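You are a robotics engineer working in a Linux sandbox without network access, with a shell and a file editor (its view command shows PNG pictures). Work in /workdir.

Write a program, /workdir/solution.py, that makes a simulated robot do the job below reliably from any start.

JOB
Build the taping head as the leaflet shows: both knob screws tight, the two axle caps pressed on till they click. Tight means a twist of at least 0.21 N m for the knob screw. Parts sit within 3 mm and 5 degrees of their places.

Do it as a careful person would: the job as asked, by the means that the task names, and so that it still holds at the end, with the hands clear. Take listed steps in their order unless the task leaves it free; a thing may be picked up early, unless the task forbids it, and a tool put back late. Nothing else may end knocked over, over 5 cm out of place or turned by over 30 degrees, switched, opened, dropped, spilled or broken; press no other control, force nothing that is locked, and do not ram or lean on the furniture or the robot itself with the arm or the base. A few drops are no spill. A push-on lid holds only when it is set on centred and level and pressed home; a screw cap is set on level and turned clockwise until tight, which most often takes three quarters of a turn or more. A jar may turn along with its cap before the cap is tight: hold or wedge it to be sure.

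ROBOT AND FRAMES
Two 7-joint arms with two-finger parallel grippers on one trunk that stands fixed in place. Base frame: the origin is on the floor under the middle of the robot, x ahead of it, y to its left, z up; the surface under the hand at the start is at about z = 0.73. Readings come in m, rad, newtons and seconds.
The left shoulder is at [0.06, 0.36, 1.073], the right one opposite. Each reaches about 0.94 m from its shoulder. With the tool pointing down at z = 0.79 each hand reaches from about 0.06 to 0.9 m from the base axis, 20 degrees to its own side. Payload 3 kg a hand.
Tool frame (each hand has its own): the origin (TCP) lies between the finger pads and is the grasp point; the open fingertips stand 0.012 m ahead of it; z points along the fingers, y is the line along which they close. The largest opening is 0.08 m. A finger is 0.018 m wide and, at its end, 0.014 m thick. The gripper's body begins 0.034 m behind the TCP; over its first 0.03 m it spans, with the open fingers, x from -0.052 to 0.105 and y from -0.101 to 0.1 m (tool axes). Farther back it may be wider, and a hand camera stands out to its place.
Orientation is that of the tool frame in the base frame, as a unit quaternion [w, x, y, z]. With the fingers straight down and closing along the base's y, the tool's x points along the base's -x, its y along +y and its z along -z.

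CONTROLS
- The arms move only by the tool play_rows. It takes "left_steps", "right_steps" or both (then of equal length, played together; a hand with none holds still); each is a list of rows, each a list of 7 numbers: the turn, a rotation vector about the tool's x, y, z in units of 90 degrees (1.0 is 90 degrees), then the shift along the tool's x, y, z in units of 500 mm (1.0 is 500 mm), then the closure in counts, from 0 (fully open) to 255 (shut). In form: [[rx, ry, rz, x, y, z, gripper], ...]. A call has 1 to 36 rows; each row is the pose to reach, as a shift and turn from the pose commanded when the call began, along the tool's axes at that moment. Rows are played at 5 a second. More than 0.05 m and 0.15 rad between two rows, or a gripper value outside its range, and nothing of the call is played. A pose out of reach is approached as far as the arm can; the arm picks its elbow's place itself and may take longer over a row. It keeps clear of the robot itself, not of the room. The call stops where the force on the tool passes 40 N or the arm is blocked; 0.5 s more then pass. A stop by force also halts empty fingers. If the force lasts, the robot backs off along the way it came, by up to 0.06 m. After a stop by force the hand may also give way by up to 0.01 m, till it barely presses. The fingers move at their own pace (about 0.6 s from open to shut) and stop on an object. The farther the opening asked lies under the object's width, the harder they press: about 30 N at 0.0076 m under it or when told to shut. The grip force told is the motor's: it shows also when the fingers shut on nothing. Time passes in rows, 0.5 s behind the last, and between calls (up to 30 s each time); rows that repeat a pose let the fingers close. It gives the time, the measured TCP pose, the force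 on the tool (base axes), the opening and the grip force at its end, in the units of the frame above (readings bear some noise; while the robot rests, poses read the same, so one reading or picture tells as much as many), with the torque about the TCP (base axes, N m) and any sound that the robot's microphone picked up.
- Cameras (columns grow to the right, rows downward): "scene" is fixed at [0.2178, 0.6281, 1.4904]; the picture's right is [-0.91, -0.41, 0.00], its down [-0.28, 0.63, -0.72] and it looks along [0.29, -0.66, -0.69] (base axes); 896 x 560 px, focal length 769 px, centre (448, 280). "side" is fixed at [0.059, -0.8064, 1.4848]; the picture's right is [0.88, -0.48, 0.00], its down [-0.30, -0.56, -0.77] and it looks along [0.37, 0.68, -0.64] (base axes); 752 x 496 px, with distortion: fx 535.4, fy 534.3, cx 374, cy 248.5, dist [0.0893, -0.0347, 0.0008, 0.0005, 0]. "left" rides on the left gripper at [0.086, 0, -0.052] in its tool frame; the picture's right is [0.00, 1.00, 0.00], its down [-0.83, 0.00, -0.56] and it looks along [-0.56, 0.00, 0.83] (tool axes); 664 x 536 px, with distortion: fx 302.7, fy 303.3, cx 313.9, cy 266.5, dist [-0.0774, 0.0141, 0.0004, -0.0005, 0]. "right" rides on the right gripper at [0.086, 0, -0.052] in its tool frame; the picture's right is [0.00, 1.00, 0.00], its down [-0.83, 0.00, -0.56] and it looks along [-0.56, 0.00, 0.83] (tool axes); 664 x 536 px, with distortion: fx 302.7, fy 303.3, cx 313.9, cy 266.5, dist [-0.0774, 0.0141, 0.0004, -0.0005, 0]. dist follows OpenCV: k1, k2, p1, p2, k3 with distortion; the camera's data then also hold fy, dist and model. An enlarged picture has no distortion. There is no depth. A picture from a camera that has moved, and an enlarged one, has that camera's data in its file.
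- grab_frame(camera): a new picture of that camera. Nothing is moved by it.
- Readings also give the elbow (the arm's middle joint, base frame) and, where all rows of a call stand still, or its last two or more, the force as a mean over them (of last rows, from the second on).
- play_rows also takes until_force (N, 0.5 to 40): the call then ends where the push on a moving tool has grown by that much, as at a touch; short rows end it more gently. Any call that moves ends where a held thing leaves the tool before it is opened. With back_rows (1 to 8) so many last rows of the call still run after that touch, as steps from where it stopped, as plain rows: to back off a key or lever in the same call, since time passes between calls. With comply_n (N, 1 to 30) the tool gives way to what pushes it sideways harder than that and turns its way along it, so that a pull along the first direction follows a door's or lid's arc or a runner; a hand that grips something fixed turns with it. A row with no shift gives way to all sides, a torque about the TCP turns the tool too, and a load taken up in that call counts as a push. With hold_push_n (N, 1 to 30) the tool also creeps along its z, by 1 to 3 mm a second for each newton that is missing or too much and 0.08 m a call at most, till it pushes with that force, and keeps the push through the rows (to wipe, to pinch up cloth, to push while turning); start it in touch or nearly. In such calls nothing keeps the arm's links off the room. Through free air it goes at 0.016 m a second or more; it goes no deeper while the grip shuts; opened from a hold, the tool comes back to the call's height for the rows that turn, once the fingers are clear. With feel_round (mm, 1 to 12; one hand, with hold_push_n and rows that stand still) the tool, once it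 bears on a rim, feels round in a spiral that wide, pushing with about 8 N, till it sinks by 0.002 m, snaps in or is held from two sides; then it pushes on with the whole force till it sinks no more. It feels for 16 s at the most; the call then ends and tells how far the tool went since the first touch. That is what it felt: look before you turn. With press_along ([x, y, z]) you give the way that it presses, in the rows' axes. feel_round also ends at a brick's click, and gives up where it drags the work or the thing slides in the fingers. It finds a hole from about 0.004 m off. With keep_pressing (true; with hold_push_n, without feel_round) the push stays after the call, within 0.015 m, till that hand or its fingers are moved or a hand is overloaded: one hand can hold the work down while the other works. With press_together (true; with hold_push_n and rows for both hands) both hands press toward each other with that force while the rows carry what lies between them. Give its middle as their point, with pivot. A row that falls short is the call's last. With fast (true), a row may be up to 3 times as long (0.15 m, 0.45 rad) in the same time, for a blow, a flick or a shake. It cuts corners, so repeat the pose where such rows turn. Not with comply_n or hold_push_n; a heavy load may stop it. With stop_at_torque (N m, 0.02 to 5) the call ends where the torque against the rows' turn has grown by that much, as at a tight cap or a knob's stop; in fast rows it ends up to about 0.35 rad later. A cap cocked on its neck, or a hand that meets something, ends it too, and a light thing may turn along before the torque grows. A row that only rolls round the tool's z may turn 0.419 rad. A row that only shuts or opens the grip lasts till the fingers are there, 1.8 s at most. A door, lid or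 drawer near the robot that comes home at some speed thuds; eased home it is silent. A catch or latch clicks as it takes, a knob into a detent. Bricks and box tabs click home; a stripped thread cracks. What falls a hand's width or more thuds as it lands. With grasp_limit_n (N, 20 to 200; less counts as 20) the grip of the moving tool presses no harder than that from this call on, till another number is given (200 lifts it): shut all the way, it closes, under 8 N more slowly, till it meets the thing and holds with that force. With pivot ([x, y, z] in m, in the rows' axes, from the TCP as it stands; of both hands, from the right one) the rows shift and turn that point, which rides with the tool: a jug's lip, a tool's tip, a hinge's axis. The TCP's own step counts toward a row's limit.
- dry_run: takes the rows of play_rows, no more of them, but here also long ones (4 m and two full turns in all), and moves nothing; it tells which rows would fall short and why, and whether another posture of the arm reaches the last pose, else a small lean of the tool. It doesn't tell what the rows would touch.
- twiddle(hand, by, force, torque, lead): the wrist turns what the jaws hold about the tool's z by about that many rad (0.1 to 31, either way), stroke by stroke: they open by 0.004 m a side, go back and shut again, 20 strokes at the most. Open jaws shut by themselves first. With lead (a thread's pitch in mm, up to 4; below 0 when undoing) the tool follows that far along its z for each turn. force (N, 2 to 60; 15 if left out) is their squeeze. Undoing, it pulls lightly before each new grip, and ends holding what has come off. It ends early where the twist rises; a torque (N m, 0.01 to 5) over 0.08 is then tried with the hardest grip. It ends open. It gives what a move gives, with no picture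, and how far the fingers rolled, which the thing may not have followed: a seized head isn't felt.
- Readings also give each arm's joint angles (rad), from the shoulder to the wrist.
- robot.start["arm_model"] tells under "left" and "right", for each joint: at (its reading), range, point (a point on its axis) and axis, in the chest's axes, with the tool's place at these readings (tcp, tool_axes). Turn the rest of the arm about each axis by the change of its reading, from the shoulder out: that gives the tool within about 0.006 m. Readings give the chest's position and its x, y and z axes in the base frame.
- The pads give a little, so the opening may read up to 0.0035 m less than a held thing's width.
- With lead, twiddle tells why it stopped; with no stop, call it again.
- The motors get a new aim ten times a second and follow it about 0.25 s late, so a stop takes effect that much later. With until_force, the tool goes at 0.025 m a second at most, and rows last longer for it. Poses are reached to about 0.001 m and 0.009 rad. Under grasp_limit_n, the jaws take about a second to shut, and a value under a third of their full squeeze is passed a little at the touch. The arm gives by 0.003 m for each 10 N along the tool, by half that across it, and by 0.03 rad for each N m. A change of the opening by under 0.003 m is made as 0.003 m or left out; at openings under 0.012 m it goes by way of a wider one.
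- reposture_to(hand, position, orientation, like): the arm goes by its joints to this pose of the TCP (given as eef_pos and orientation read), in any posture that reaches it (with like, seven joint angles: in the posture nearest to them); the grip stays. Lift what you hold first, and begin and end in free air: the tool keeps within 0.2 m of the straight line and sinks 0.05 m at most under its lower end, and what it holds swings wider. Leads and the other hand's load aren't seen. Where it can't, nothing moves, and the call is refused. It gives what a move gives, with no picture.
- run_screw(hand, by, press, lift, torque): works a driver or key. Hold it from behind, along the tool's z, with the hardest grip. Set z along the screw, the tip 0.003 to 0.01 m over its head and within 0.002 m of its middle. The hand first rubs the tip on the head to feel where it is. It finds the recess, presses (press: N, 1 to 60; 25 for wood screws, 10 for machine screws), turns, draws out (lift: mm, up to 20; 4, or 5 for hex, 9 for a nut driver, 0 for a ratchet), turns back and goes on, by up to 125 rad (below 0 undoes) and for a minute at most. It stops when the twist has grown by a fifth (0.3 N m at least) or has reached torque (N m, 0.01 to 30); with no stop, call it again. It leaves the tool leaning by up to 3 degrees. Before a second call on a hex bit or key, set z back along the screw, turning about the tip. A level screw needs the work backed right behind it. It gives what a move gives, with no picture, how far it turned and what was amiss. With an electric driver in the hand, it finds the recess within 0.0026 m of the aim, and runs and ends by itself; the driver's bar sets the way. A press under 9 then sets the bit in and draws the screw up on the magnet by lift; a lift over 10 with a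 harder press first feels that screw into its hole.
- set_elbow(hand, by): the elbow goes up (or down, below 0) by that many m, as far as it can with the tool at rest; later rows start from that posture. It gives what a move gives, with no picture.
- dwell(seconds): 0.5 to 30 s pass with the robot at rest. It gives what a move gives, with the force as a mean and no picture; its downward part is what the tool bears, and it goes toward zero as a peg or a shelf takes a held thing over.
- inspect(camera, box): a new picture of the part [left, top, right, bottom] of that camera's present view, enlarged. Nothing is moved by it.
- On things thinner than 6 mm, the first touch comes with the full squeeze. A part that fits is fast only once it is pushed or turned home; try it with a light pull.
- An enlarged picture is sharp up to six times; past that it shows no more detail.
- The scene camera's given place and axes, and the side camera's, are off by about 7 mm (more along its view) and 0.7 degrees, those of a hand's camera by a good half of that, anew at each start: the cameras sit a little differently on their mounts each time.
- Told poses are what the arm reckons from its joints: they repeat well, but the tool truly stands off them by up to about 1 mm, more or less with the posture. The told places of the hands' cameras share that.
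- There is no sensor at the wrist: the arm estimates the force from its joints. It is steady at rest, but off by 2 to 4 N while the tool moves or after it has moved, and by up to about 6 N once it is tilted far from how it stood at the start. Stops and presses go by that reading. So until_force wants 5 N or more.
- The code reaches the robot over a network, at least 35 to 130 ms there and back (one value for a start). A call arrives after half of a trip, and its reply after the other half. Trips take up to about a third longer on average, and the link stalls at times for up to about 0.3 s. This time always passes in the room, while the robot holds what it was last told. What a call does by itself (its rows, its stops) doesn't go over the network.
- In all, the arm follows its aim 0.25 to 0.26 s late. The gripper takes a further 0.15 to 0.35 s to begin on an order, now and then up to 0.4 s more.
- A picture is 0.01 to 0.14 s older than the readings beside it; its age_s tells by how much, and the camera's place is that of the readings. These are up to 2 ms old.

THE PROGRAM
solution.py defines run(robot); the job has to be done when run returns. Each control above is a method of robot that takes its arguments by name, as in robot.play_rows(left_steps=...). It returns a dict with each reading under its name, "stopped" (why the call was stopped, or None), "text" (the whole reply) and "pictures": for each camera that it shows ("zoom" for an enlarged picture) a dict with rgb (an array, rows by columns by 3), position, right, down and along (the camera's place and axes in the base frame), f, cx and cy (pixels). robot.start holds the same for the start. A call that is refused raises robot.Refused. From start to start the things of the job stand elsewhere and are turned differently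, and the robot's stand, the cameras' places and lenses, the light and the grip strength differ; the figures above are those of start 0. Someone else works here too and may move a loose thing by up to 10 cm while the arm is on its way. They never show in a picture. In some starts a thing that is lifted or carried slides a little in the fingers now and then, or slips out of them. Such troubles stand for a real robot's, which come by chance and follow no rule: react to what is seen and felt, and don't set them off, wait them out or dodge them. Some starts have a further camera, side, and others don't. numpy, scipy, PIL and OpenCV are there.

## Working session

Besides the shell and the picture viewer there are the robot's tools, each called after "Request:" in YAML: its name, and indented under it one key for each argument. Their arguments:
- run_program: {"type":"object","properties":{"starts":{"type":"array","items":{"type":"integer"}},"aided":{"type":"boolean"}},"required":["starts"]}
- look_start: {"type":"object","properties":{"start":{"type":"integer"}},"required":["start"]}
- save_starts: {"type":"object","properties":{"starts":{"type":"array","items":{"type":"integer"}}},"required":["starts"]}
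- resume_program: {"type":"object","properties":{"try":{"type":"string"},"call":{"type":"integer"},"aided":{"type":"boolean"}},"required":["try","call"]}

Start 0 reads:
time: 0.0
left_eef_pos: [0.5954, 0.2232, 1.0569]
left_orientation: [-0.001, 0.001, 1.0, 0.001]
left_wrist_force: [0.0, 0.0, 0.0]
left_moment: [0.0, 0.0, 0.0]
left_finger_gap: 0.0802
left_grip_force: 0.0
left_joint angles: [0.154, 0.03, 0.098, 2.07, -0.003, 1.044, 0.251]
left_elbow: [0.149, 0.3381, 1.3859]
right_eef_pos: [0.5444, -0.3405, 1.0438]
right_orientation: [0.0, 0.0, 1.0, 0.0]
right_wrist_force: [0.0, 0.0, 0.0]
right_moment: [0.0, 0.0, 0.0]
right_finger_gap: 0.0802
right_grip_force: 0.0
right_joint angles: [0.024, -0.155, 0.016, 2.323, 0.003, 0.974, 0.038]
right_elbow: [0.0921, -0.3581, 1.3981]
chest position: [-0.0002, 0.0001, 1.073]
chest axes: [[1.0, 0.0, 0.0], [0.0, 1.0, 0.0], [0.0, 0.0, 1.0]]
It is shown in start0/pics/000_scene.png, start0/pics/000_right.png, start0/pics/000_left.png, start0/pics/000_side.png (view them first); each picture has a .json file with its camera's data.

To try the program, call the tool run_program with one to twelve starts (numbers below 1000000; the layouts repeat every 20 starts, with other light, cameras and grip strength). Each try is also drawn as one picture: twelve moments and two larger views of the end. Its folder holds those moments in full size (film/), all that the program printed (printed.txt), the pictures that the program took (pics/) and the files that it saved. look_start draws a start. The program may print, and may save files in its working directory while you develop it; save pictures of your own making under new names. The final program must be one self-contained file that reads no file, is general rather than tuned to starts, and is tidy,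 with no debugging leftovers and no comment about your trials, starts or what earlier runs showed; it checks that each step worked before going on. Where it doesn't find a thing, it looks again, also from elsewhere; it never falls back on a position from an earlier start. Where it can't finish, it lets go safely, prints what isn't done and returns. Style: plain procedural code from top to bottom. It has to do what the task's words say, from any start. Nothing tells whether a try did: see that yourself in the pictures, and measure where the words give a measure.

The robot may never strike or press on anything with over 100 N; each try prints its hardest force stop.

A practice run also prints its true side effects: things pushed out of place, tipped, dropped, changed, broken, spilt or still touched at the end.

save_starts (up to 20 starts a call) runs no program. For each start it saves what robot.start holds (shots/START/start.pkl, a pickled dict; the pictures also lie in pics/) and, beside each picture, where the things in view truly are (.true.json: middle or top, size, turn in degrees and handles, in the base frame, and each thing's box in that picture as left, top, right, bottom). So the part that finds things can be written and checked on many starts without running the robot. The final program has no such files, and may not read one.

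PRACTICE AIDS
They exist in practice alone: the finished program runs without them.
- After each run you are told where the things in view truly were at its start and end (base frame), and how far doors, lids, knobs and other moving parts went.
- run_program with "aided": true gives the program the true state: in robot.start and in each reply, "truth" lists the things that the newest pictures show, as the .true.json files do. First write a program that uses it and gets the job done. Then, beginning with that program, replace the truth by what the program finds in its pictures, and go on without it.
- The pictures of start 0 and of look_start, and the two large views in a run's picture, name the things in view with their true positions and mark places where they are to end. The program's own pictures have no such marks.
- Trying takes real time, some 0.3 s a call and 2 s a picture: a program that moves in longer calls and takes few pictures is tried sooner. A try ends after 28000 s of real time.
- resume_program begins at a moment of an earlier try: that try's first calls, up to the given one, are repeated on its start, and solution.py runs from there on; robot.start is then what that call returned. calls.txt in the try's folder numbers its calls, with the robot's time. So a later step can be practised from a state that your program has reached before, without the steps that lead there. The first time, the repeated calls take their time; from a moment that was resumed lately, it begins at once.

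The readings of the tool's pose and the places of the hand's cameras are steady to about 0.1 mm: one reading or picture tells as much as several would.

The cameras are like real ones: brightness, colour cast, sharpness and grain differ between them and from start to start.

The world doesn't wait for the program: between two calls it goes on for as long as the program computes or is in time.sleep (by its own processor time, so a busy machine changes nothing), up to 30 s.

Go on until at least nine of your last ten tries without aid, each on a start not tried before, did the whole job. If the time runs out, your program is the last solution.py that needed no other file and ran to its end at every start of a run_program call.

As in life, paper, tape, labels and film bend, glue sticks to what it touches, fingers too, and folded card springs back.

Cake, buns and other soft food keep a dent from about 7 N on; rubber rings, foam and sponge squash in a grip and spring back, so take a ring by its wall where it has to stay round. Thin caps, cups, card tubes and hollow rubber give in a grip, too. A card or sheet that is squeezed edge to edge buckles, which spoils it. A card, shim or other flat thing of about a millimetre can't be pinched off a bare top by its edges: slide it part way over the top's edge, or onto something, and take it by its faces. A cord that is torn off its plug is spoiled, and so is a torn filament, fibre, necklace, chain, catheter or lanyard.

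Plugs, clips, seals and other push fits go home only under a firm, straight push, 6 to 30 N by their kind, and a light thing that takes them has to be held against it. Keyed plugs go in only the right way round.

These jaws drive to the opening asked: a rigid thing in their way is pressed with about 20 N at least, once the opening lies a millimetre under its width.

```bash
cd /workdir; ls -laR . | head -50; cat start0/pics/*.json; nproc; free -g
```

```text
.:
total 16
drwxr-xr-x  4 agent agent 4096 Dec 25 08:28 .
drwxr-xr-x 22 root  root  4096 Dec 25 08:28 ..
drwxr-xr-x  2 agent agent 4096 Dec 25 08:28 pics
drwxr-xr-x  3 agent agent 4096 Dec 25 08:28 start0

./pics:
total 8
drwxr-xr-x 2 agent agent 4096 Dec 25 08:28 .
drwxr-xr-x 4 agent agent 4096 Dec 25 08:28 ..

./start0:
total 12
drwxr-xr-x 3 agent agent 4096 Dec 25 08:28 .
drwxr-xr-x 4 agent agent 4096 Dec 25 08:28 ..
drwxr-xr-x 2 agent agent 4096 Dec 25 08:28 pics

./start0/pics:
total 2212
drwxr-xr-x 2 agent agent   4096 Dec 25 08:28 .
drwxr-xr-x 3 agent agent   4096 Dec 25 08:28 ..
-rw-r--r-- 1 agent agent    275 Jan  1  1970 000_left.json
-rw-r--r-- 1 agent agent 564747 Jan  1  1970 000_left.png
-rw-r--r-- 1 agent agent    274 Jan  1  1970 000_right.json
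-rw-r--r-- 1 agent agent 430638 Jan  1  1970 000_right.png
-rw-r--r-- 1 agent agent    199 Jan  1  1970 000_scene.json
-rw-r--r-- 1 agent agent 675839 Jan  1  1970 000_scene.png
-rw-r--r-- 1 agent agent    276 Jan  1  1970 000_side.json
-rw-r--r-- 1 agent agent 561507 Jan  1  1970 000_side.png
{"position": [0.509, 0.2239, 1.1099], "right": [-0.0006, 1.0, -0.0007], "down": [0.8282, 0.0009, 0.5605], "along": [0.5605, -0.0002, -0.8282], "f": 302.7, "cx": 313.9, "cy": 266.5, "fy": 303.3, "dist": [-0.0774, 0.0141, 0.0004, -0.0005, 0], "model": "radial", "age_s": 0.028}{"position": [0.4584, -0.3404, 1.096], "right": [-0.0012, 1.0, -0.0018], "down": [0.8266, 0.002, 0.5627], "along": [0.5627, -0.0009, -0.8266], "f": 302.7, "cx": 313.9, "cy": 266.5, "fy": 303.3, "dist": [-0.0774, 0.0141, 0.0004, -0.0005, 0], "model": "radial", "age_s": 0.02}{"position": [0.2178, 0.6281, 1.4904], "right": [-0.9133, -0.4072, 0.0], "down": [-0.2824, 0.6333, -0.7205], "along": [0.2934, -0.6581, -0.6934], "f": 769.3, "cx": 448.0, "cy": 280.0, "age_s": 0.077}{"position": [0.059, -0.8064, 1.4848], "right": [0.8797, -0.4755, 0.0], "down": [-0.3045, -0.5633, -0.7681], "along": [0.3652, 0.6757, -0.6404], "f": 535.4, "cx": 374.0, "cy": 248.5, "fy": 534.3, "dist": [0.0893, -0.0347, 0.0008, 0.0005, 0], "model": "radial", "age_s": 0.124}2
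               total        used        free      shared  buff/cache   available
Mem:               3           0           3           0           0           3
Swap:              0           0           0
```

View /workdir/start0/pics/000_scene.png

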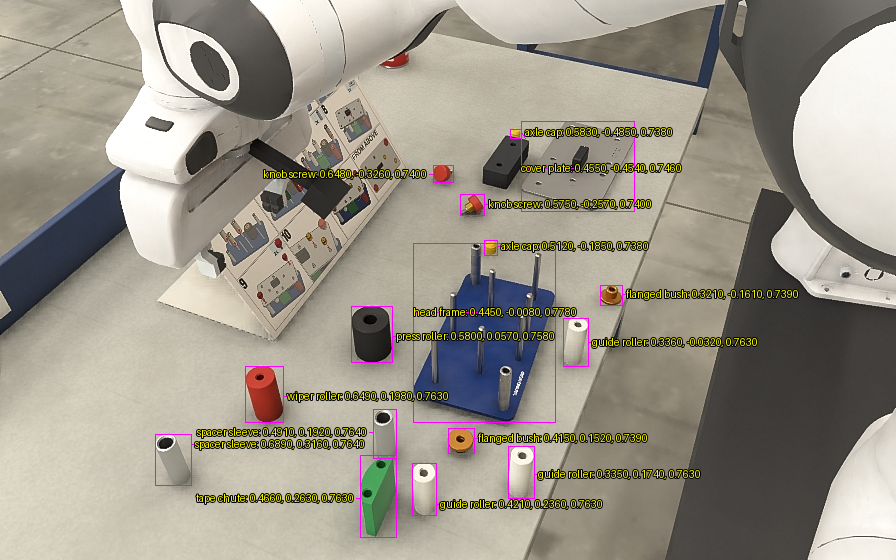

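View /workdir/start0/pics/000_right.png

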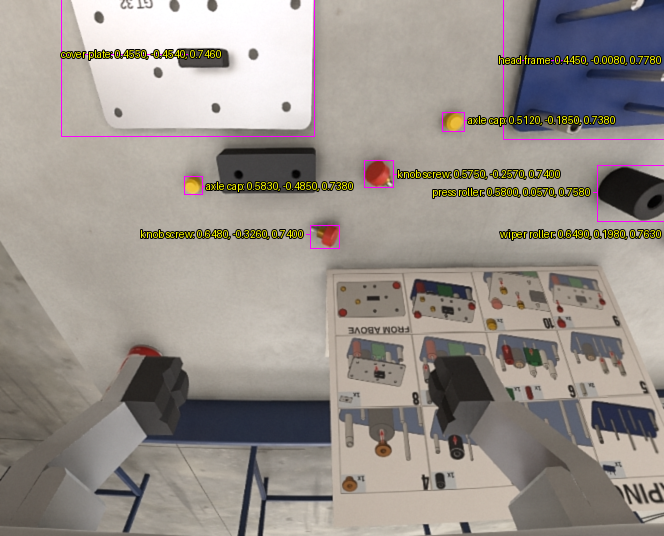

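View /workdir/start0/pics/000_left.png

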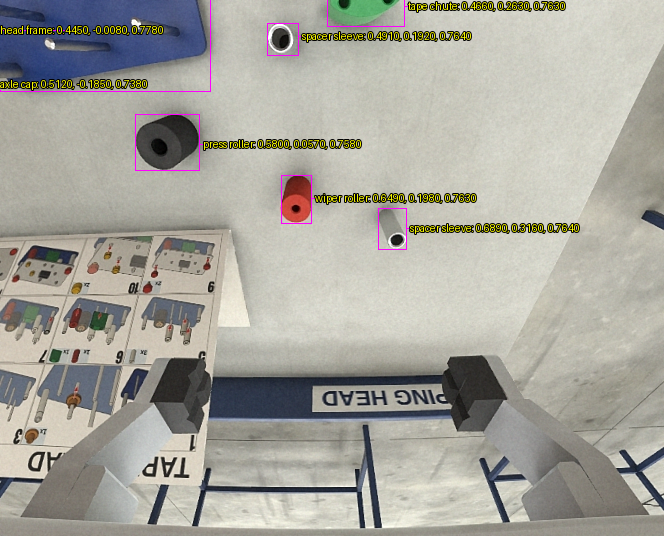

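View /workdir/start0/pics/000_side.png

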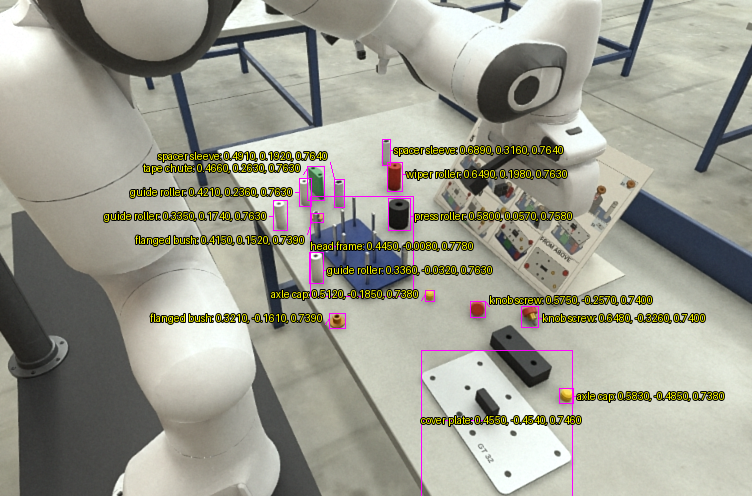

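Request:
save_starts:
  starts: [0,1,2,3,4,5,6,7,8,9,10,11,12,13,14,15,16,17,18,19]

```text
shots/0: start.pkl, pics/000_scene.true.json, pics/000_right.true.json, pics/000_left.true.json, pics/000_side.true.json
shots/1: start.pkl, pics/000_scene.true.json, pics/000_right.true.json, pics/000_left.true.json, pics/000_side.true.json
shots/2: start.pkl, pics/000_scene.true.json, pics/000_right.true.json, pics/000_left.true.json, pics/000_side.true.json
shots/3: start.pkl, pics/000_scene.true.json, pics/000_right.true.json, pics/000_left.true.json, pics/000_side.true.json
shots/4: start.pkl, pics/000_scene.true.json, pics/000_right.true.json, pics/000_left.true.json, pics/000_side.true.json
shots/5: start.pkl, pics/000_scene.true.json, pics/000_right.true.json, pics/000_left.true.json, pics/000_side.true.json
shots/6: start.pkl, pics/000_scene.true.json, pics/000_right.true.json, pics/000_left.true.json, pics/000_side.true.json
shots/7: start.pkl, pics/000_scene.true.json, pics/000_right.true.json, pics/000_left.true.json, pics/000_side.true.json
shots/8: start.pkl, pics/000_scene.true.json, pics/000_right.true.json, pics/000_left.true.json, pics/000_side.true.json
shots/9: start.pkl, pics/000_scene.true.json, pics/000_right.true.json, pics/000_left.true.json, pics/000_side.true.json
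shots/10: start.pkl, pics/000_scene.true.json, pics/000_right.true.json, pics/000_left.true.json, pics/000_side.true.json
shots/11: start.pkl, pics/000_scene.true.json, pics/000_right.true.json, pics/000_left.true.json, pics/000_side.true.json
shots/12: start.pkl, pics/000_scene.true.json, pics/000_right.true.json, pics/000_left.true.json, pics/000_side.true.json
shots/13: start.pkl, pics/000_scene.true.json, pics/000_right.true.json, pics/000_left.true.json, pics/000_side.true.json
shots/14: start.pkl, pics/000_scene.true.json, pics/000_right.true.json, pics/000_left.true.json, pics/000_side.true.json
shots/15: start.pkl, pics/000_scene.true.json, pics/000_right.true.json, pics/000_left.true.json, pics/000_side.true.json
shots/16: start.pkl, pics/000_scene.true.json, pics/000_right.true.json, pics/000_left.true.json, pics/000_side.true.json
shots/17: start.pkl, pics/000_scene.true.json, pics/000_right.true.json, pics/000_left.true.json, pics/000_side.true.json
shots/18: start.pkl, pics/000_scene.true.json, pics/000_right.true.json, pics/000_left.true.json, pics/000_side.true.json
shots/19: start.pkl, pics/000_scene.true.json, pics/000_right.true.json, pics/000_left.true.json, pics/000_side.true.json
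```

```bash
cd /workdir; ls -R shots/0 shots/1; cat shots/0/pics/000_scene.true.json; echo; python3 -c "
import pickle
d=pickle.load(open('shots/0/start.pkl','rb'))
for k,v in d.items():
    if k=='pictures':
        for c,p in v.items(): print(c,{a:(b if a!='rgb' else b.shape) for a,b in p.items()})
    else: print(k,repr(v))
"; python3 -V; python3 -c "import cv2,scipy,numpy;print(cv2.__version__,scipy.__version__,numpy.__version__)"; pip list 2>/dev/null
```

```text
shots/0:
pics
start.pkl

shots/0/pics:
000_left.json
000_left.png
000_left.true.json
000_right.json
000_right.png
000_right.true.json
000_scene.json
000_scene.png
000_scene.true.json
000_side.json
000_side.png
000_side.true.json

shots/1:
pics
start.pkl

shots/1/pics:
000_left.json
000_left.png
000_left.true.json
000_right.json
000_right.png
000_right.true.json
000_scene.json
000_scene.png
000_scene.true.json
000_side.json
000_side.png
000_side.true.json
{"time_s": 0.0, "things": [{"name": "head frame", "centre": [0.445, -0.008, 0.778], "size": [0.23, 0.13, 0.095], "yaw": -85.0, "tilt": 0, "foot_top_z": [0.73, 0.825], "box": [413, 243, 555, 422]}, {"name": "spacer sleeve", "centre": [0.491, 0.192, 0.764], "size": [0.022, 0.022, 0.068], "yaw": -99.0, "tilt": 0, "foot_top_z": [0.73, 0.798], "box": [373, 409, 396, 458]}, {"name": "spacer sleeve", "centre": [0.689, 0.316, 0.764], "size": [0.022, 0.022, 0.068], "yaw": 137.0, "tilt": 0, "foot_top_z": [0.73, 0.798], "box": [155, 434, 191, 485]}, {"name": "guide roller", "centre": [0.421, 0.236, 0.763], "size": [0.024, 0.024, 0.066], "yaw": 148.0, "tilt": 0, "foot_top_z": [0.73, 0.796], "box": [412, 463, 436, 515]}, {"name": "guide roller", "centre": [0.336, -0.032, 0.763], "size": [0.024, 0.024, 0.066], "yaw": -83.0, "tilt": 0, "foot_top_z": [0.73, 0.796], "box":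 [563, 318, 588, 366]}, {"name": "guide roller", "centre": [0.335, 0.174, 0.763], "size": [0.024, 0.024, 0.066], "yaw": 112.0, "tilt": 0, "foot_top_z": [0.73, 0.796], "box": [508, 446, 534, 498]}, {"name": "wiper roller", "centre": [0.649, 0.198, 0.763], "size": [0.034, 0.034, 0.066], "yaw": -75.0, "tilt": 0, "foot_top_z": [0.73, 0.796], "box": [245, 366, 283, 422]}, {"name": "press roller", "centre": [0.58, 0.057, 0.758], "size": [0.048, 0.048, 0.057], "yaw": -97.0, "tilt": 0, "foot_top_z": [0.73, 0.787], "box": [351, 306, 392, 362]}, {"name": "flanged bush", "centre": [0.321, -0.161, 0.739], "size": [0.03, 0.03, 0.018], "yaw": 178.0, "tilt": 0, "foot_top_z": [0.73, 0.748], "box": [600, 285, 622, 305]}, {"name": "flanged bush", "centre": [0.415, 0.152, 0.739], "size": [0.03, 0.03, 0.018], "yaw": -76.0, "tilt": 180, "foot_top_z": [0.73, 0.748], "box": [448, 428, 474, 453]}, {"name": "tape chute", "centre": [0.466, 0.263, 0.763], "size": [0.058, 0.021, 0.066], "yaw": -85.0, "tilt": 0, "foot_top_z": [0.73, 0.796], "box": [360, 455, 396, 537]}, {"name": "cover plate", "centre": [0.455, -0.454, 0.746], "size": [0.23, 0.13, 0.031], "yaw": -92.0, "tilt": 0, "foot_top_z": [0.73, 0.761], "box": [521, 121, 634, 211]}, {"name": "knob screw", "centre": [0.648, -0.326, 0.74], "size": [0.028, 0.028, 0.035], "yaw": -102.0, "tilt": 65, "foot_top_z": [0.72, 0.76], "box": [433, 165, 453, 182]}, {"name": "knob screw", "centre": [0.575, -0.257, 0.74], "size": [0.028, 0.028, 0.035], "yaw": 71.0, "tilt": 65, "foot_top_z": [0.718, 0.762], "box": [460, 194, 484, 215]}, {"name": "axle cap", "centre": [0.512, -0.185, 0.738], "size": [0.018, 0.018, 0.016], "yaw": 26.0, "tilt": 0, "foot_top_z": [0.73, 0.746], "box": [484, 240, 497, 255]}, {"name": "axle cap", "centre": [0.583, -0.485, 0.738], "size":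 [0.018, 0.018, 0.016], "yaw": -34.0, "tilt": 0, "foot_top_z": [0.73, 0.746], "box": [510, 129, 521, 138]}]}
stopped None
text 'time: 0.0\nleft_eef_pos: [0.5954, 0.2232, 1.0569]\nleft_orientation: [-0.001, 0.001, 1.0, 0.001]\nleft_wrist_force: [0.0, 0.0, 0.0]\nleft_moment: [0.0, 0.0, 0.0]\nleft_finger_gap: 0.0802\nleft_grip_force: 0.0\nleft_joint angles: [0.154, 0.03, 0.098, 2.07, -0.003, 1.044, 0.251]\nleft_elbow: [0.149, 0.3381, 1.3859]\nright_eef_pos: [0.5444, -0.3405, 1.0438]\nright_orientation: [0.0, 0.0, 1.0, 0.0]\nright_wrist_force: [0.0, 0.0, 0.0]\nright_moment: [0.0, 0.0, 0.0]\nright_finger_gap: 0.0802\nright_grip_force: 0.0\nright_joint angles: [0.024, -0.155, 0.016, 2.323, 0.003, 0.974, 0.038]\nright_elbow: [0.0921, -0.3581, 1.3981]\nchest position: [-0.0002, 0.0001, 1.073]\nchest axes: [[1.0, 0.0, 0.0], [0.0, 1.0, 0.0], [0.0, 0.0, 1.0]]'
time 0.0
left_eef_pos [0.5954, 0.2232, 1.0569]
left_orientation [-0.001, 0.001, 1.0, 0.001]
left_wrist_force [0.0, 0.0, 0.0]
left_moment [0.0, 0.0, 0.0]
left_finger_gap 0.0802
left_grip_force 0.0
left_joint angles [0.154, 0.03, 0.098, 2.07, -0.003, 1.044, 0.251]
left_elbow [0.149, 0.3381, 1.3859]
right_eef_pos [0.5444, -0.3405, 1.0438]
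right_orientation [0.0, 0.0, 1.0, 0.0]
right_wrist_force [0.0, 0.0, 0.0]
right_moment [0.0, 0.0, 0.0]
right_finger_gap 0.0802
right_grip_force 0.0
right_joint angles [0.024, -0.155, 0.016, 2.323, 0.003, 0.974, 0.038]
right_elbow [0.0921, -0.3581, 1.3981]
chest position [-0.0002, 0.0001, 1.073]
chest axes [[1.0, 0.0, 0.0], [0.0, 1.0, 0.0], [0.0, 0.0, 1.0]]
scene {'position': array([0.2178, 0.6281, 1.4904]), 'right': array([-0.9133, -0.4072,  0.    ]), 'down': array([-0.2824,  0.6333, -0.7205]), 'along': array([ 0.2934, -0.6581, -0.6934]), 'f': 769.3, 'cx': 448.0, 'cy': 280.0, 'age_s': 0.077, 'rgb': (560, 896, 3)}
right {'position': array([ 0.4584, -0.3404,  1.096 ]), 'right': array([-0.0012,  1.    , -0.0018]), 'down': array([0.8266, 0.002 , 0.5627]), 'along': array([ 0.5627, -0.0009, -0.8266]), 'f': 302.7, 'cx': 313.9, 'cy': 266.5, 'fy': 303.3, 'dist': array([-0.0774,  0.0141,  0.0004, -0.0005,  0.    ]), 'model': 'radial', 'age_s': 0.02, 'rgb': (536, 664, 3)}
left {'position': array([0.509 , 0.2239, 1.1099]), 'right': array([-6.e-04,  1.e+00, -7.e-04]), 'down': array([0.8282, 0.0009, 0.5605]), 'along': array([ 5.605e-01, -2.000e-04, -8.282e-01]), 'f': 302.7, 'cx': 313.9, 'cy': 266.5, 'fy': 303.3, 'dist': array([-0.0774,  0.0141,  0.0004, -0.0005,  0.    ]), 'model': 'radial', 'age_s': 0.028, 'rgb': (536, 664, 3)}
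side {'position': array([ 0.059 , -0.8064,  1.4848]), 'right': array([ 0.8797, -0.4755,  0.    ]), 'down': array([-0.3045, -0.5633, -0.7681]), 'along': array([ 0.3652,  0.6757, -0.6404]), 'f': 535.4, 'cx': 374.0, 'cy': 248.5, 'fy': 534.3, 'dist': array([ 0.0893, -0.0347,  0.0008,  0.0005,  0.    ]), 'model': 'radial', 'age_s': 0.124, 'rgb': (496, 752, 3)}
arm_model {'left': {'at': [0.15289, 0.02967, 0.09809, 2.06961, -0.00384, 1.04423, 0.25185], 'range': [[-2.86234, 2.86234], [-1.72788, 1.72788], [-2.86234, 2.86234], [0.10472, 3.03687], [-2.86234, 2.86234], [-0.57596, 3.12414], [-3.64774, 2.07694]], 'point': [[0.06, 0.36, 0.0], [0.06, 0.36, 0.0], [0.0693, 0.3586, 0.3159], [0.1492, 0.3381, 0.3134], [0.5106, 0.2451, 0.1911], [0.5106, 0.2451, 0.1911], [0.5956, 0.2232, 0.0839]], 'axis': [[0.0, 0.0, -1.0], [0.1522, 0.9883, 0.0], [-0.0294, 0.0045, -0.9996], [0.2482, 0.9687, -0.0029], [-0.8362, 0.2158, 0.5042], [0.2501, 0.9682, 0.0005], [0.0017, -0.0009, 1.0]], 'slides': [False, False, False, False, False, False, False], 'tcp': [0.5955, 0.2233, -0.0161], 'tool_axes': [[-1.0, 0.001, 0.0017], [0.001, 1.0, 0.0009], [-0.0017, 0.0009, -1.0]]}, 'right': {'at': [0.02426, -0.15568, 0.01553, 2.32234, 0.00297, 0.97424, 0.03822], 'range': [[-2.86234, 2.86234], [-1.72788, 1.72788], [-2.86234, 2.86234], [0.10472, 3.03687], [-2.86234, 2.86234], [-0.57596, 3.12414], [-3.64774, 2.07694]], 'point': [[0.06, -0.36, 0.0], [0.06, -0.36, 0.0], [0.011, -0.3612, 0.3122], [0.0924, -0.3579, 0.325], [0.4563, -0.3438, 0.1777], [0.4563, -0.3438, 0.1777], [0.5443, -0.3405, 0.0708]], 'axis': [[0.0, 0.0, 1.0], [-0.0242, 0.9997, 0.0], [-0.1551, -0.0038, 0.9879], [-0.0396, 0.9992, -0.0024], [0.8271, 0.0314, -0.5612], [-0.0379, 0.9993, 0.0001], [0.0007, 0.0001, -1.0]], 'slides': [False, False, False, False, False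, False, False], 'tcp': [0.5444, -0.3405, -0.0292], 'tool_axes': [[-1.0, 0.0003, -0.0007], [0.0003, 1.0, 0.0001], [0.0007, 0.0001, -1.0]]}}
Python 3.13.15
4.12.0 1.16.1 2.3.5
```

```bash
cd /workdir; mkdir -p dev; cat > dev/tab.py <<'E'
import json,glob,pickle
for s in range(20):
    th={}
    for f in glob.glob(f'shots/{s}/pics/*.true.json'):
        for t in json.load(open(f))['things']:
            th[(t['name'],tuple(t['centre']))]=t
    d=pickle.load(open(f'shots/{s}/start.pkl','rb'))
    print('==',s,list(d['pictures']),d['left_eef_pos'],d['right_eef_pos'],d['chest position'])
    for k in sorted(th):
        t=th[k];print('   ',t['name'],t['centre'],t['size'],t['yaw'],t['tilt'],t['foot_top_z'],{a:b for a,b in t.items() if a not in('name','centre','size','yaw','tilt','foot_top_z','box')} or '')
E
python3 dev/tab.py | head -150
```

```text
== 0 ['scene', 'right', 'left', 'side'] [0.5954, 0.2232, 1.0569] [0.5444, -0.3405, 1.0438] [-0.0002, 0.0001, 1.073]
    axle cap [0.512, -0.185, 0.738] [0.018, 0.018, 0.016] 26.0 0 [0.73, 0.746] 
    axle cap [0.583, -0.485, 0.738] [0.018, 0.018, 0.016] -34.0 0 [0.73, 0.746] 
    cover plate [0.455, -0.454, 0.746] [0.23, 0.13, 0.031] -92.0 0 [0.73, 0.761] 
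    flanged bush [0.321, -0.161, 0.739] [0.03, 0.03, 0.018] 178.0 0 [0.73, 0.748] 
    flanged bush [0.415, 0.152, 0.739] [0.03, 0.03, 0.018] -76.0 180 [0.73, 0.748] 
    guide roller [0.335, 0.174, 0.763] [0.024, 0.024, 0.066] 112.0 0 [0.73, 0.796] 
    guide roller [0.336, -0.032, 0.763] [0.024, 0.024, 0.066] -83.0 0 [0.73, 0.796] 
    guide roller [0.421, 0.236, 0.763] [0.024, 0.024, 0.066] 148.0 0 [0.73, 0.796] 
    head frame [0.445, -0.008, 0.778] [0.23, 0.13, 0.095] -85.0 0 [0.73, 0.825] 
    knob screw [0.575, -0.257, 0.74] [0.028, 0.028, 0.035] 71.0 65 [0.718, 0.762] 
    knob screw [0.648, -0.326, 0.74] [0.028, 0.028, 0.035] -102.0 65 [0.72, 0.76] 
    press roller [0.58, 0.057, 0.758] [0.048, 0.048, 0.057] -97.0 0 [0.73, 0.787] 
    spacer sleeve [0.491, 0.192, 0.764] [0.022, 0.022, 0.068] -99.0 0 [0.73, 0.798] 
    spacer sleeve [0.689, 0.316, 0.764] [0.022, 0.022, 0.068] 137.0 0 [0.73, 0.798] 
    tape chute [0.466, 0.263, 0.763] [0.058, 0.021, 0.066] -85.0 0 [0.73, 0.796] 
    wiper roller [0.649, 0.198, 0.763] [0.034, 0.034, 0.066] -75.0 0 [0.73, 0.796] 
== 1 ['scene', 'right', 'left', 'side'] [0.6, 0.3178, 1.0513] [0.5117, -0.1345, 1.0016] [0.0, 0.0001, 1.073]
    axle cap [0.461, -0.163, 0.738] [0.018, 0.018, 0.016] -30.0 0 [0.73, 0.746] 
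    axle cap [0.599, 0.014, 0.738] [0.018, 0.018, 0.016] 147.0 0 [0.73, 0.746] 
    cover plate [0.376, -0.314, 0.746] [0.23, 0.13, 0.031] -92.0 0 [0.73, 0.761] 
    flanged bush [0.337, 0.025, 0.739] [0.03, 0.03, 0.018] 26.0 0 [0.73, 0.748] 
    flanged bush [0.367, 0.151, 0.739] [0.03, 0.03, 0.018] -102.0 180 [0.73, 0.748] 
    guide roller [0.554, 0.25, 0.763] [0.024, 0.024, 0.066] 62.0 0 [0.73, 0.796] 
    guide roller [0.603, -0.039, 0.763] [0.024, 0.024, 0.066] -14.0 0 [0.73, 0.796] 
    guide roller [0.703, 0.215, 0.763] [0.024, 0.024, 0.066] 39.0 0 [0.73, 0.796] 
    head frame [0.442, -0.01, 0.778] [0.23, 0.13, 0.095] 91.0 0 [0.73, 0.825] 
    knob screw [0.542, -0.243, 0.74] [0.028, 0.028, 0.035] -42.0 65 [0.72, 0.76] 
    knob screw [0.575, -0.2, 0.74] [0.028, 0.028, 0.035] -151.0 65 [0.716, 0.765] 
    press roller [0.478, 0.175, 0.758] [0.048, 0.048, 0.057] 20.0 0 [0.73, 0.787] 
    spacer sleeve [0.423, 0.381, 0.764] [0.022, 0.022, 0.068] -168.0 0 [0.73, 0.798] 
    spacer sleeve [0.567, 0.071, 0.764] [0.022, 0.022, 0.068] 18.0 0 [0.73, 0.798] 
    tape chute [0.348, 0.257, 0.763] [0.058, 0.021, 0.066] 26.0 0 [0.73, 0.796] 
    wiper roller [0.454, 0.325, 0.763] [0.034, 0.034, 0.066] -173.0 0 [0.73, 0.796] 
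== 2 ['scene', 'right', 'left', 'side'] [0.5208, 0.1836, 1.038] [0.4671, -0.2421, 0.984] [0.0001, 0.0002, 1.0731]
    axle cap [0.411, -0.552, 0.738] [0.018, 0.018, 0.016] -36.0 0 [0.73, 0.746] 
    axle cap [0.522, -0.31, 0.738] [0.018, 0.018, 0.016] -166.0 0 [0.73, 0.746] 
    cover plate [0.311, -0.401, 0.746] [0.23, 0.13, 0.031] -97.0 0 [0.73, 0.761] 
    flanged bush [0.288, 0.091, 0.739] [0.03, 0.03, 0.018] -80.0 180 [0.73, 0.748] 
    flanged bush [0.482, 0.104, 0.739] [0.03, 0.03, 0.018] 131.0 0 [0.73, 0.748] 
    guide roller [0.254, 0.141, 0.763] [0.024, 0.024, 0.066] -73.0 0 [0.73, 0.796] 
    guide roller [0.41, 0.148, 0.763] [0.024, 0.024, 0.066] -124.0 0 [0.73, 0.796] 
    guide roller [0.539, -0.021, 0.763] [0.024, 0.024, 0.066] -128.0 0 [0.73, 0.796] 
    head frame [0.401, -0.081, 0.778] [0.23, 0.13, 0.095] -87.0 0 [0.73, 0.825] 
    knob screw [0.438, -0.266, 0.74] [0.028, 0.028, 0.035] -169.0 65 [0.715, 0.766] 
    knob screw [0.539, -0.16, 0.74] [0.028, 0.028, 0.035] 59.0 65 [0.72, 0.76] 
    press roller [0.466, 0.238, 0.758] [0.048, 0.048, 0.057] 113.0 0 [0.73, 0.787] 
    spacer sleeve [0.511, -0.221, 0.764] [0.022, 0.022, 0.068] -172.0 0 [0.73, 0.798] 
    spacer sleeve [0.56, 0.131, 0.764] [0.022, 0.022, 0.068] -13.0 0 [0.73, 0.798] 
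    tape chute [0.267, -0.051, 0.763] [0.058, 0.021, 0.066] -104.0 0 [0.73, 0.796] 
    wiper roller [0.265, 0.228, 0.763] [0.034, 0.034, 0.066] -46.0 0 [0.73, 0.796] 
== 3 ['scene', 'right', 'left', 'side'] [0.5664, 0.2241, 1.0047] [0.662, -0.1943, 1.02] [0.0001, 0.0001, 1.073]
    axle cap [0.502, -0.315, 0.738] [0.018, 0.018, 0.016] -44.0 0 [0.73, 0.746] 
    axle cap [0.829, -0.217, 0.738] [0.018, 0.018, 0.016] -50.0 0 [0.73, 0.746] 
    cover plate [0.601, -0.327, 0.746] [0.23, 0.13, 0.031] -90.0 0 [0.73, 0.761] 
    flanged bush [0.63, 0.207, 0.739] [0.03, 0.03, 0.018] -94.0 180 [0.73, 0.748] 
    flanged bush [0.711, 0.392, 0.739] [0.03, 0.03, 0.018] 153.0 0 [0.73, 0.748] 
    guide roller [0.534, 0.052, 0.763] [0.024, 0.024, 0.066] -9.0 0 [0.73, 0.796] 
    guide roller [0.581, 0.185, 0.763] [0.024, 0.024, 0.066] -4.0 0 [0.73, 0.796] 
    guide roller [0.639, 0.257, 0.763] [0.024, 0.024, 0.066] 127.0 0 [0.73, 0.796] 
    head frame [0.65, -0.05, 0.778] [0.23, 0.13, 0.095] -90.0 0 [0.73, 0.825] 
    knob screw [0.537, -0.046, 0.74] [0.028, 0.028, 0.035] 179.0 65 [0.72, 0.76] 
    knob screw [0.745, -0.118, 0.74] [0.028, 0.028, 0.035] -90.0 65 [0.715, 0.766] 
    press roller [0.553, 0.272, 0.758] [0.048, 0.048, 0.057] -41.0 0 [0.73, 0.787] 
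    spacer sleeve [0.728, 0.175, 0.764] [0.022, 0.022, 0.068] 151.0 0 [0.73, 0.798] 
    spacer sleeve [0.782, 0.264, 0.764] [0.022, 0.022, 0.068] -68.0 0 [0.73, 0.798] 
    tape chute [0.68, 0.105, 0.763] [0.058, 0.021, 0.066] 10.0 0 [0.73, 0.796] 
    wiper roller [0.576, 0.109, 0.763] [0.034, 0.034, 0.066] -162.0 0 [0.73, 0.796] 
== 4 ['scene', 'right', 'left', 'side'] [0.4813, 0.315, 0.9868] [0.5474, -0.1859, 1.0675] [-0.0001, -0.0, 1.073]
    axle cap [0.379, -0.056, 0.738] [0.018, 0.018, 0.016] -148.0 0 [0.73, 0.746] 
    axle cap [0.428, 0.052, 0.738] [0.018, 0.018, 0.016] -136.0 0 [0.73, 0.746] 
    cover plate [0.441, -0.349, 0.746] [0.23, 0.13, 0.031] -89.0 0 [0.73, 0.761] 
    flanged bush [0.377, 0.108, 0.739] [0.03, 0.03, 0.018] -78.0 180 [0.73, 0.748] 
    flanged bush [0.461, 0.155, 0.739] [0.03, 0.03, 0.018] -25.0 0 [0.73, 0.748] 
    guide roller [0.372, 0.223, 0.763] [0.024, 0.024, 0.066] 67.0 0 [0.73, 0.796] 
    guide roller [0.443, -0.155, 0.763] [0.024, 0.024, 0.066] -118.0 0 [0.73, 0.796] 
    guide roller [0.527, 0.185, 0.763] [0.024, 0.024, 0.066] -168.0 0 [0.73, 0.796] 
    head frame [0.585, -0.044, 0.778] [0.23, 0.13, 0.095] 82.0 0 [0.73, 0.825] 
    knob screw [0.387, -0.168, 0.74] [0.028, 0.028, 0.035] 58.0 65 [0.72, 0.76] 
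    knob screw [0.673, -0.372, 0.74] [0.028, 0.028, 0.035] -39.0 65 [0.72, 0.76] 
    press roller [0.615, 0.217, 0.758] [0.048, 0.048, 0.057] -106.0 0 [0.73, 0.787] 
    spacer sleeve [0.397, 0.321, 0.764] [0.022, 0.022, 0.068] 113.0 0 [0.73, 0.798] 
    spacer sleeve [0.529, 0.116, 0.764] [0.022, 0.022, 0.068] 45.0 0 [0.73, 0.798] 
    tape chute [0.453, -0.022, 0.763] [0.058, 0.021, 0.066] -51.0 0 [0.73, 0.796] 
    wiper roller [0.608, 0.298, 0.763] [0.034, 0.034, 0.066] 139.0 0 [0.73, 0.796] 
== 5 ['scene', 'right', 'left', 'side'] [0.5207, 0.0559, 0.9951] [0.5407, -0.347, 1.0033] [0.0, 0.0001, 1.073]
    axle cap [0.608, -0.272, 0.738] [0.018, 0.018, 0.016] 174.0 0 [0.73, 0.746] 
    axle cap [0.669, -0.475, 0.738] [0.018, 0.018, 0.016] 69.0 0 [0.73, 0.746] 
    cover plate [0.457, -0.408, 0.746] [0.23, 0.13, 0.031] -102.0 0 [0.73, 0.761] 
    flanged bush [0.44, 0.249, 0.739] [0.03, 0.03, 0.018] -101.0 0 [0.73, 0.748] 
    flanged bush [0.459, 0.076, 0.739] [0.03, 0.03, 0.018] -57.0 180 [0.73, 0.748] 
    guide roller [0.399, -0.222, 0.763] [0.024, 0.024, 0.066] -106.0 0 [0.73, 0.796] 
    guide roller [0.415, -0.133, 0.763] [0.024, 0.024, 0.066] -122.0 0 [0.73, 0.796] 
    guide roller [0.548, 0.075, 0.763] [0.024, 0.024, 0.066] 122.0 0 [0.73, 0.796] 
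    head frame [0.56, -0.11, 0.778] [0.23, 0.13, 0.095] 87.0 0 [0.73, 0.825] 
    knob screw [0.701, -0.243, 0.74] [0.028, 0.028, 0.035] 12.0 65 [0.72, 0.76] 
    knob screw [0.706, -0.438, 0.74] [0.028, 0.028, 0.035] 77.0 65 [0.717, 0.763] 
    press roller [0.643, 0.054, 0.758] [0.048, 0.048, 0.057] 76.0 0 [0.73, 0.787] 
    spacer sleeve [0.472, 0.141, 0.764] [0.022, 0.022, 0.068] 78.0 0 [0.73, 0.798] 
    spacer sleeve [0.567, 0.215, 0.764] [0.022, 0.022, 0.068] -45.0 0 [0.73, 0.798] 
    tape chute [0.539, 0.315, 0.763] [0.058, 0.021, 0.066] 135.0 0 [0.73, 0.796] 
    wiper roller [0.543, 0.135, 0.763] [0.034, 0.034, 0.066] -56.0 0 [0.73, 0.796] 
== 6 ['scene', 'right', 'left', 'side'] [0.4919, 0.2378, 1.0661] [0.6047, -0.2042, 1.0621] [0.0001, -0.0, 1.0731]
    axle cap [0.224, -0.167, 0.738] [0.018, 0.018, 0.016] -47.0 0 [0.73, 0.746] 
    axle cap [0.557, 0.0, 0.738] [0.018, 0.018, 0.016] 114.0 0 [0.73, 0.746] 
    cover plate [0.287, -0.312, 0.746] [0.23, 0.13, 0.031] -90.0 0 [0.73, 0.761] 
    flanged bush [0.356, 0.239, 0.739] [0.03, 0.03, 0.018] -128.0 180 [0.73, 0.748] 
    flanged bush [0.46, 0.108, 0.739] [0.03, 0.03, 0.018] 127.0 0 [0.73, 0.748] 
    guide roller [0.258, -0.03, 0.763] [0.024, 0.024, 0.066] 103.0 0 [0.73, 0.796] 
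    guide roller [0.509, 0.227, 0.763] [0.024, 0.024, 0.066] -2.0 0 [0.73, 0.796] 
    guide roller [0.551, 0.212, 0.763] [0.024, 0.024, 0.066] -93.0 0 [0.73, 0.796] 
    head frame [0.408, -0.049, 0.778] [0.23, 0.13, 0.095] -90.0 0 [0.73, 0.825] 
    knob screw [0.439, -0.191, 0.74] [0.028, 0.028, 0.035] -165.0 65 [0.715, 0.766] 
    knob screw [0.469, -0.443, 0.74] [0.028, 0.028, 0.035] 26.0 65 [0.72, 0.76] 
    press roller [0.292, -0.095, 0.758] [0.048, 0.048, 0.057] 174.0 0 [0.73, 0.787] 
    spacer sleeve [0.426, 0.397, 0.764] [0.022, 0.022, 0.068] -134.0 0 [0.73, 0.798] 
    spacer sleeve [0.565, -0.075, 0.764] [0.022, 0.022, 0.068] -133.0 0 [0.73, 0.798] 
    tape chute [0.32, 0.127, 0.763] [0.058, 0.021, 0.066] -147.0 0 [0.73, 0.796] 
    wiper roller [0.402, 0.127, 0.763] [0.034, 0.034, 0.066] 178.0 0 [0.73, 0.796] 
== 7 ['scene', 'right', 'left', 'side'] [0.5053, 0.2817, 1.0873] [0.5148, -0.2228, 1.0054] [0.0001, -0.0002, 1.0731]
    axle cap [0.323, -0.177, 0.738] [0.018, 0.018, 0.016] 113.0 0 [0.73, 0.746] 
    axle cap [0.584, -0.203, 0.738] [0.018, 0.018, 0.016] -63.0 0 [0.73, 0.746] 
    cover plate [0.383, -0.408, 0.746] [0.23, 0.13, 0.031] 104.0 0 [0.73, 0.761] 
    flanged bush [0.321, -0.072, 0.739] [0.03, 0.03, 0.018] -65.0 0 [0.73, 0.748] 
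    flanged bush [0.333, 0.144, 0.739] [0.03, 0.03, 0.018] -88.0 180 [0.73, 0.748] 
    guide roller [0.342, 0.195, 0.763] [0.024, 0.024, 0.066] 99.0 0 [0.73, 0.796] 
    guide roller [0.359, 0.378, 0.763] [0.024, 0.024, 0.066] 115.0 0 [0.73, 0.796] 
    guide roller [0.428, 0.204, 0.763] [0.024, 0.024, 0.066] 111.0 0 [0.73, 0.796] 
    head frame [0.489, -0.042, 0.778] [0.23, 0.13, 0.095] -18.0 0 [0.73, 0.825] 
    knob screw [0.591, -0.381, 0.74] [0.028, 0.028, 0.035] -160.0 65 [0.716, 0.764] 
    knob screw [0.593, -0.286, 0.74] [0.028, 0.028, 0.035] 136.0 65 [0.72, 0.76] 
    press roller [0.557, 0.115, 0.758] [0.048, 0.048, 0.057] 25.0 0 [0.73, 0.787] 
    spacer sleeve [0.29, 0.155, 0.764] [0.022, 0.022, 0.068] 88.0 0 [0.73, 0.798] 
    spacer sleeve [0.503, 0.257, 0.764] [0.022, 0.022, 0.068] -4.0 0 [0.73, 0.798] 
    tape chute [0.403, 0.129, 0.763] [0.058, 0.021, 0.066] 129.0 0 [0.73, 0.796] 
    wiper roller [0.573, 0.281, 0.763] [0.034, 0.034, 0.066] 48.0 0 [0.73, 0.796] 
== 8 ['scene', 'right', 'left', 'side'] [0.5527, -0.0152, 1.0396] [0.5044, -0.4062, 1.0629] [0.0001, 0.0001, 1.0729]
    axle cap [0.277, -0.219, 0.738] [0.018, 0.018, 0.016] 115.0 0 [0.73, 0.746] 
    axle cap [0.522, -0.404, 0.738] [0.018, 0.018, 0.016] 39.0 0 [0.73, 0.746] 
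    cover plate [0.307, -0.54, 0.746] [0.23, 0.13, 0.031] 94.0 0 [0.73, 0.761] 
    flanged bush [0.241, 0.115, 0.739] [0.03, 0.03, 0.018] -81.0 180 [0.73, 0.748] 
    flanged bush [0.435, 0.014, 0.739] [0.03, 0.03, 0.018] 37.0 0 [0.73, 0.748] 
    guide roller [0.51, -0.26, 0.763] [0.024, 0.024, 0.066] 22.0 0 [0.73, 0.796] 
    guide roller [0.529, -0.159, 0.763] [0.024, 0.024, 0.066] -42.0 0 [0.73, 0.796] 
    guide roller [0.598, 0.15, 0.763] [0.024, 0.024, 0.066] -156.0 0 [0.73, 0.796] 
    head frame [0.382, -0.18, 0.778] [0.23, 0.13, 0.095] -87.0 0 [0.73, 0.825] 
    knob screw [0.423, -0.471, 0.74] [0.028, 0.028, 0.035] -13.0 65 [0.72, 0.76] 
    knob screw [0.555, -0.474, 0.74] [0.028, 0.028, 0.035] -76.0 65 [0.715, 0.766] 
    press roller [0.306, 0.037, 0.758] [0.048, 0.048, 0.057] 2.0 0 [0.73, 0.787] 
    spacer sleeve [0.466, 0.079, 0.764] [0.022, 0.022, 0.068] -73.0 0 [0.73, 0.798] Traceback (most recent call last):
  File "/workdir/dev/tab.py", line 8, in <module>
    print('==',s,list(d['pictures']),d['left_eef_pos'],d['right_eef_pos'],d['chest position'])
    ~~~~~^^^^^^^^^^^^^^^^^^^^^^^^^^^^^^^^^^^^^^^^^^^^^^^^^^^^^^^^^^^^^^^^^^^^^^^^^^^^^^^^^^^^^
BrokenPipeError: [Errno 32] Broken pipe
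```

```bash
cd /workdir; cat > dev/mont.py <<'E'
import cv2,numpy as np,sys
for k in range(0,20,4):
    ims=[cv2.imread(f'shots/{s}/pics/000_scene.png') for s in range(k,k+4)]
    ims=[cv2.resize(i,(896,560)) for i in ims]
    cv2.imwrite(f'dev/m{k}.png',np.vstack([np.hstack(ims[:2]),np.hstack(ims[2:])]))
E
python3 dev/mont.py
```

```text
(no output)
```

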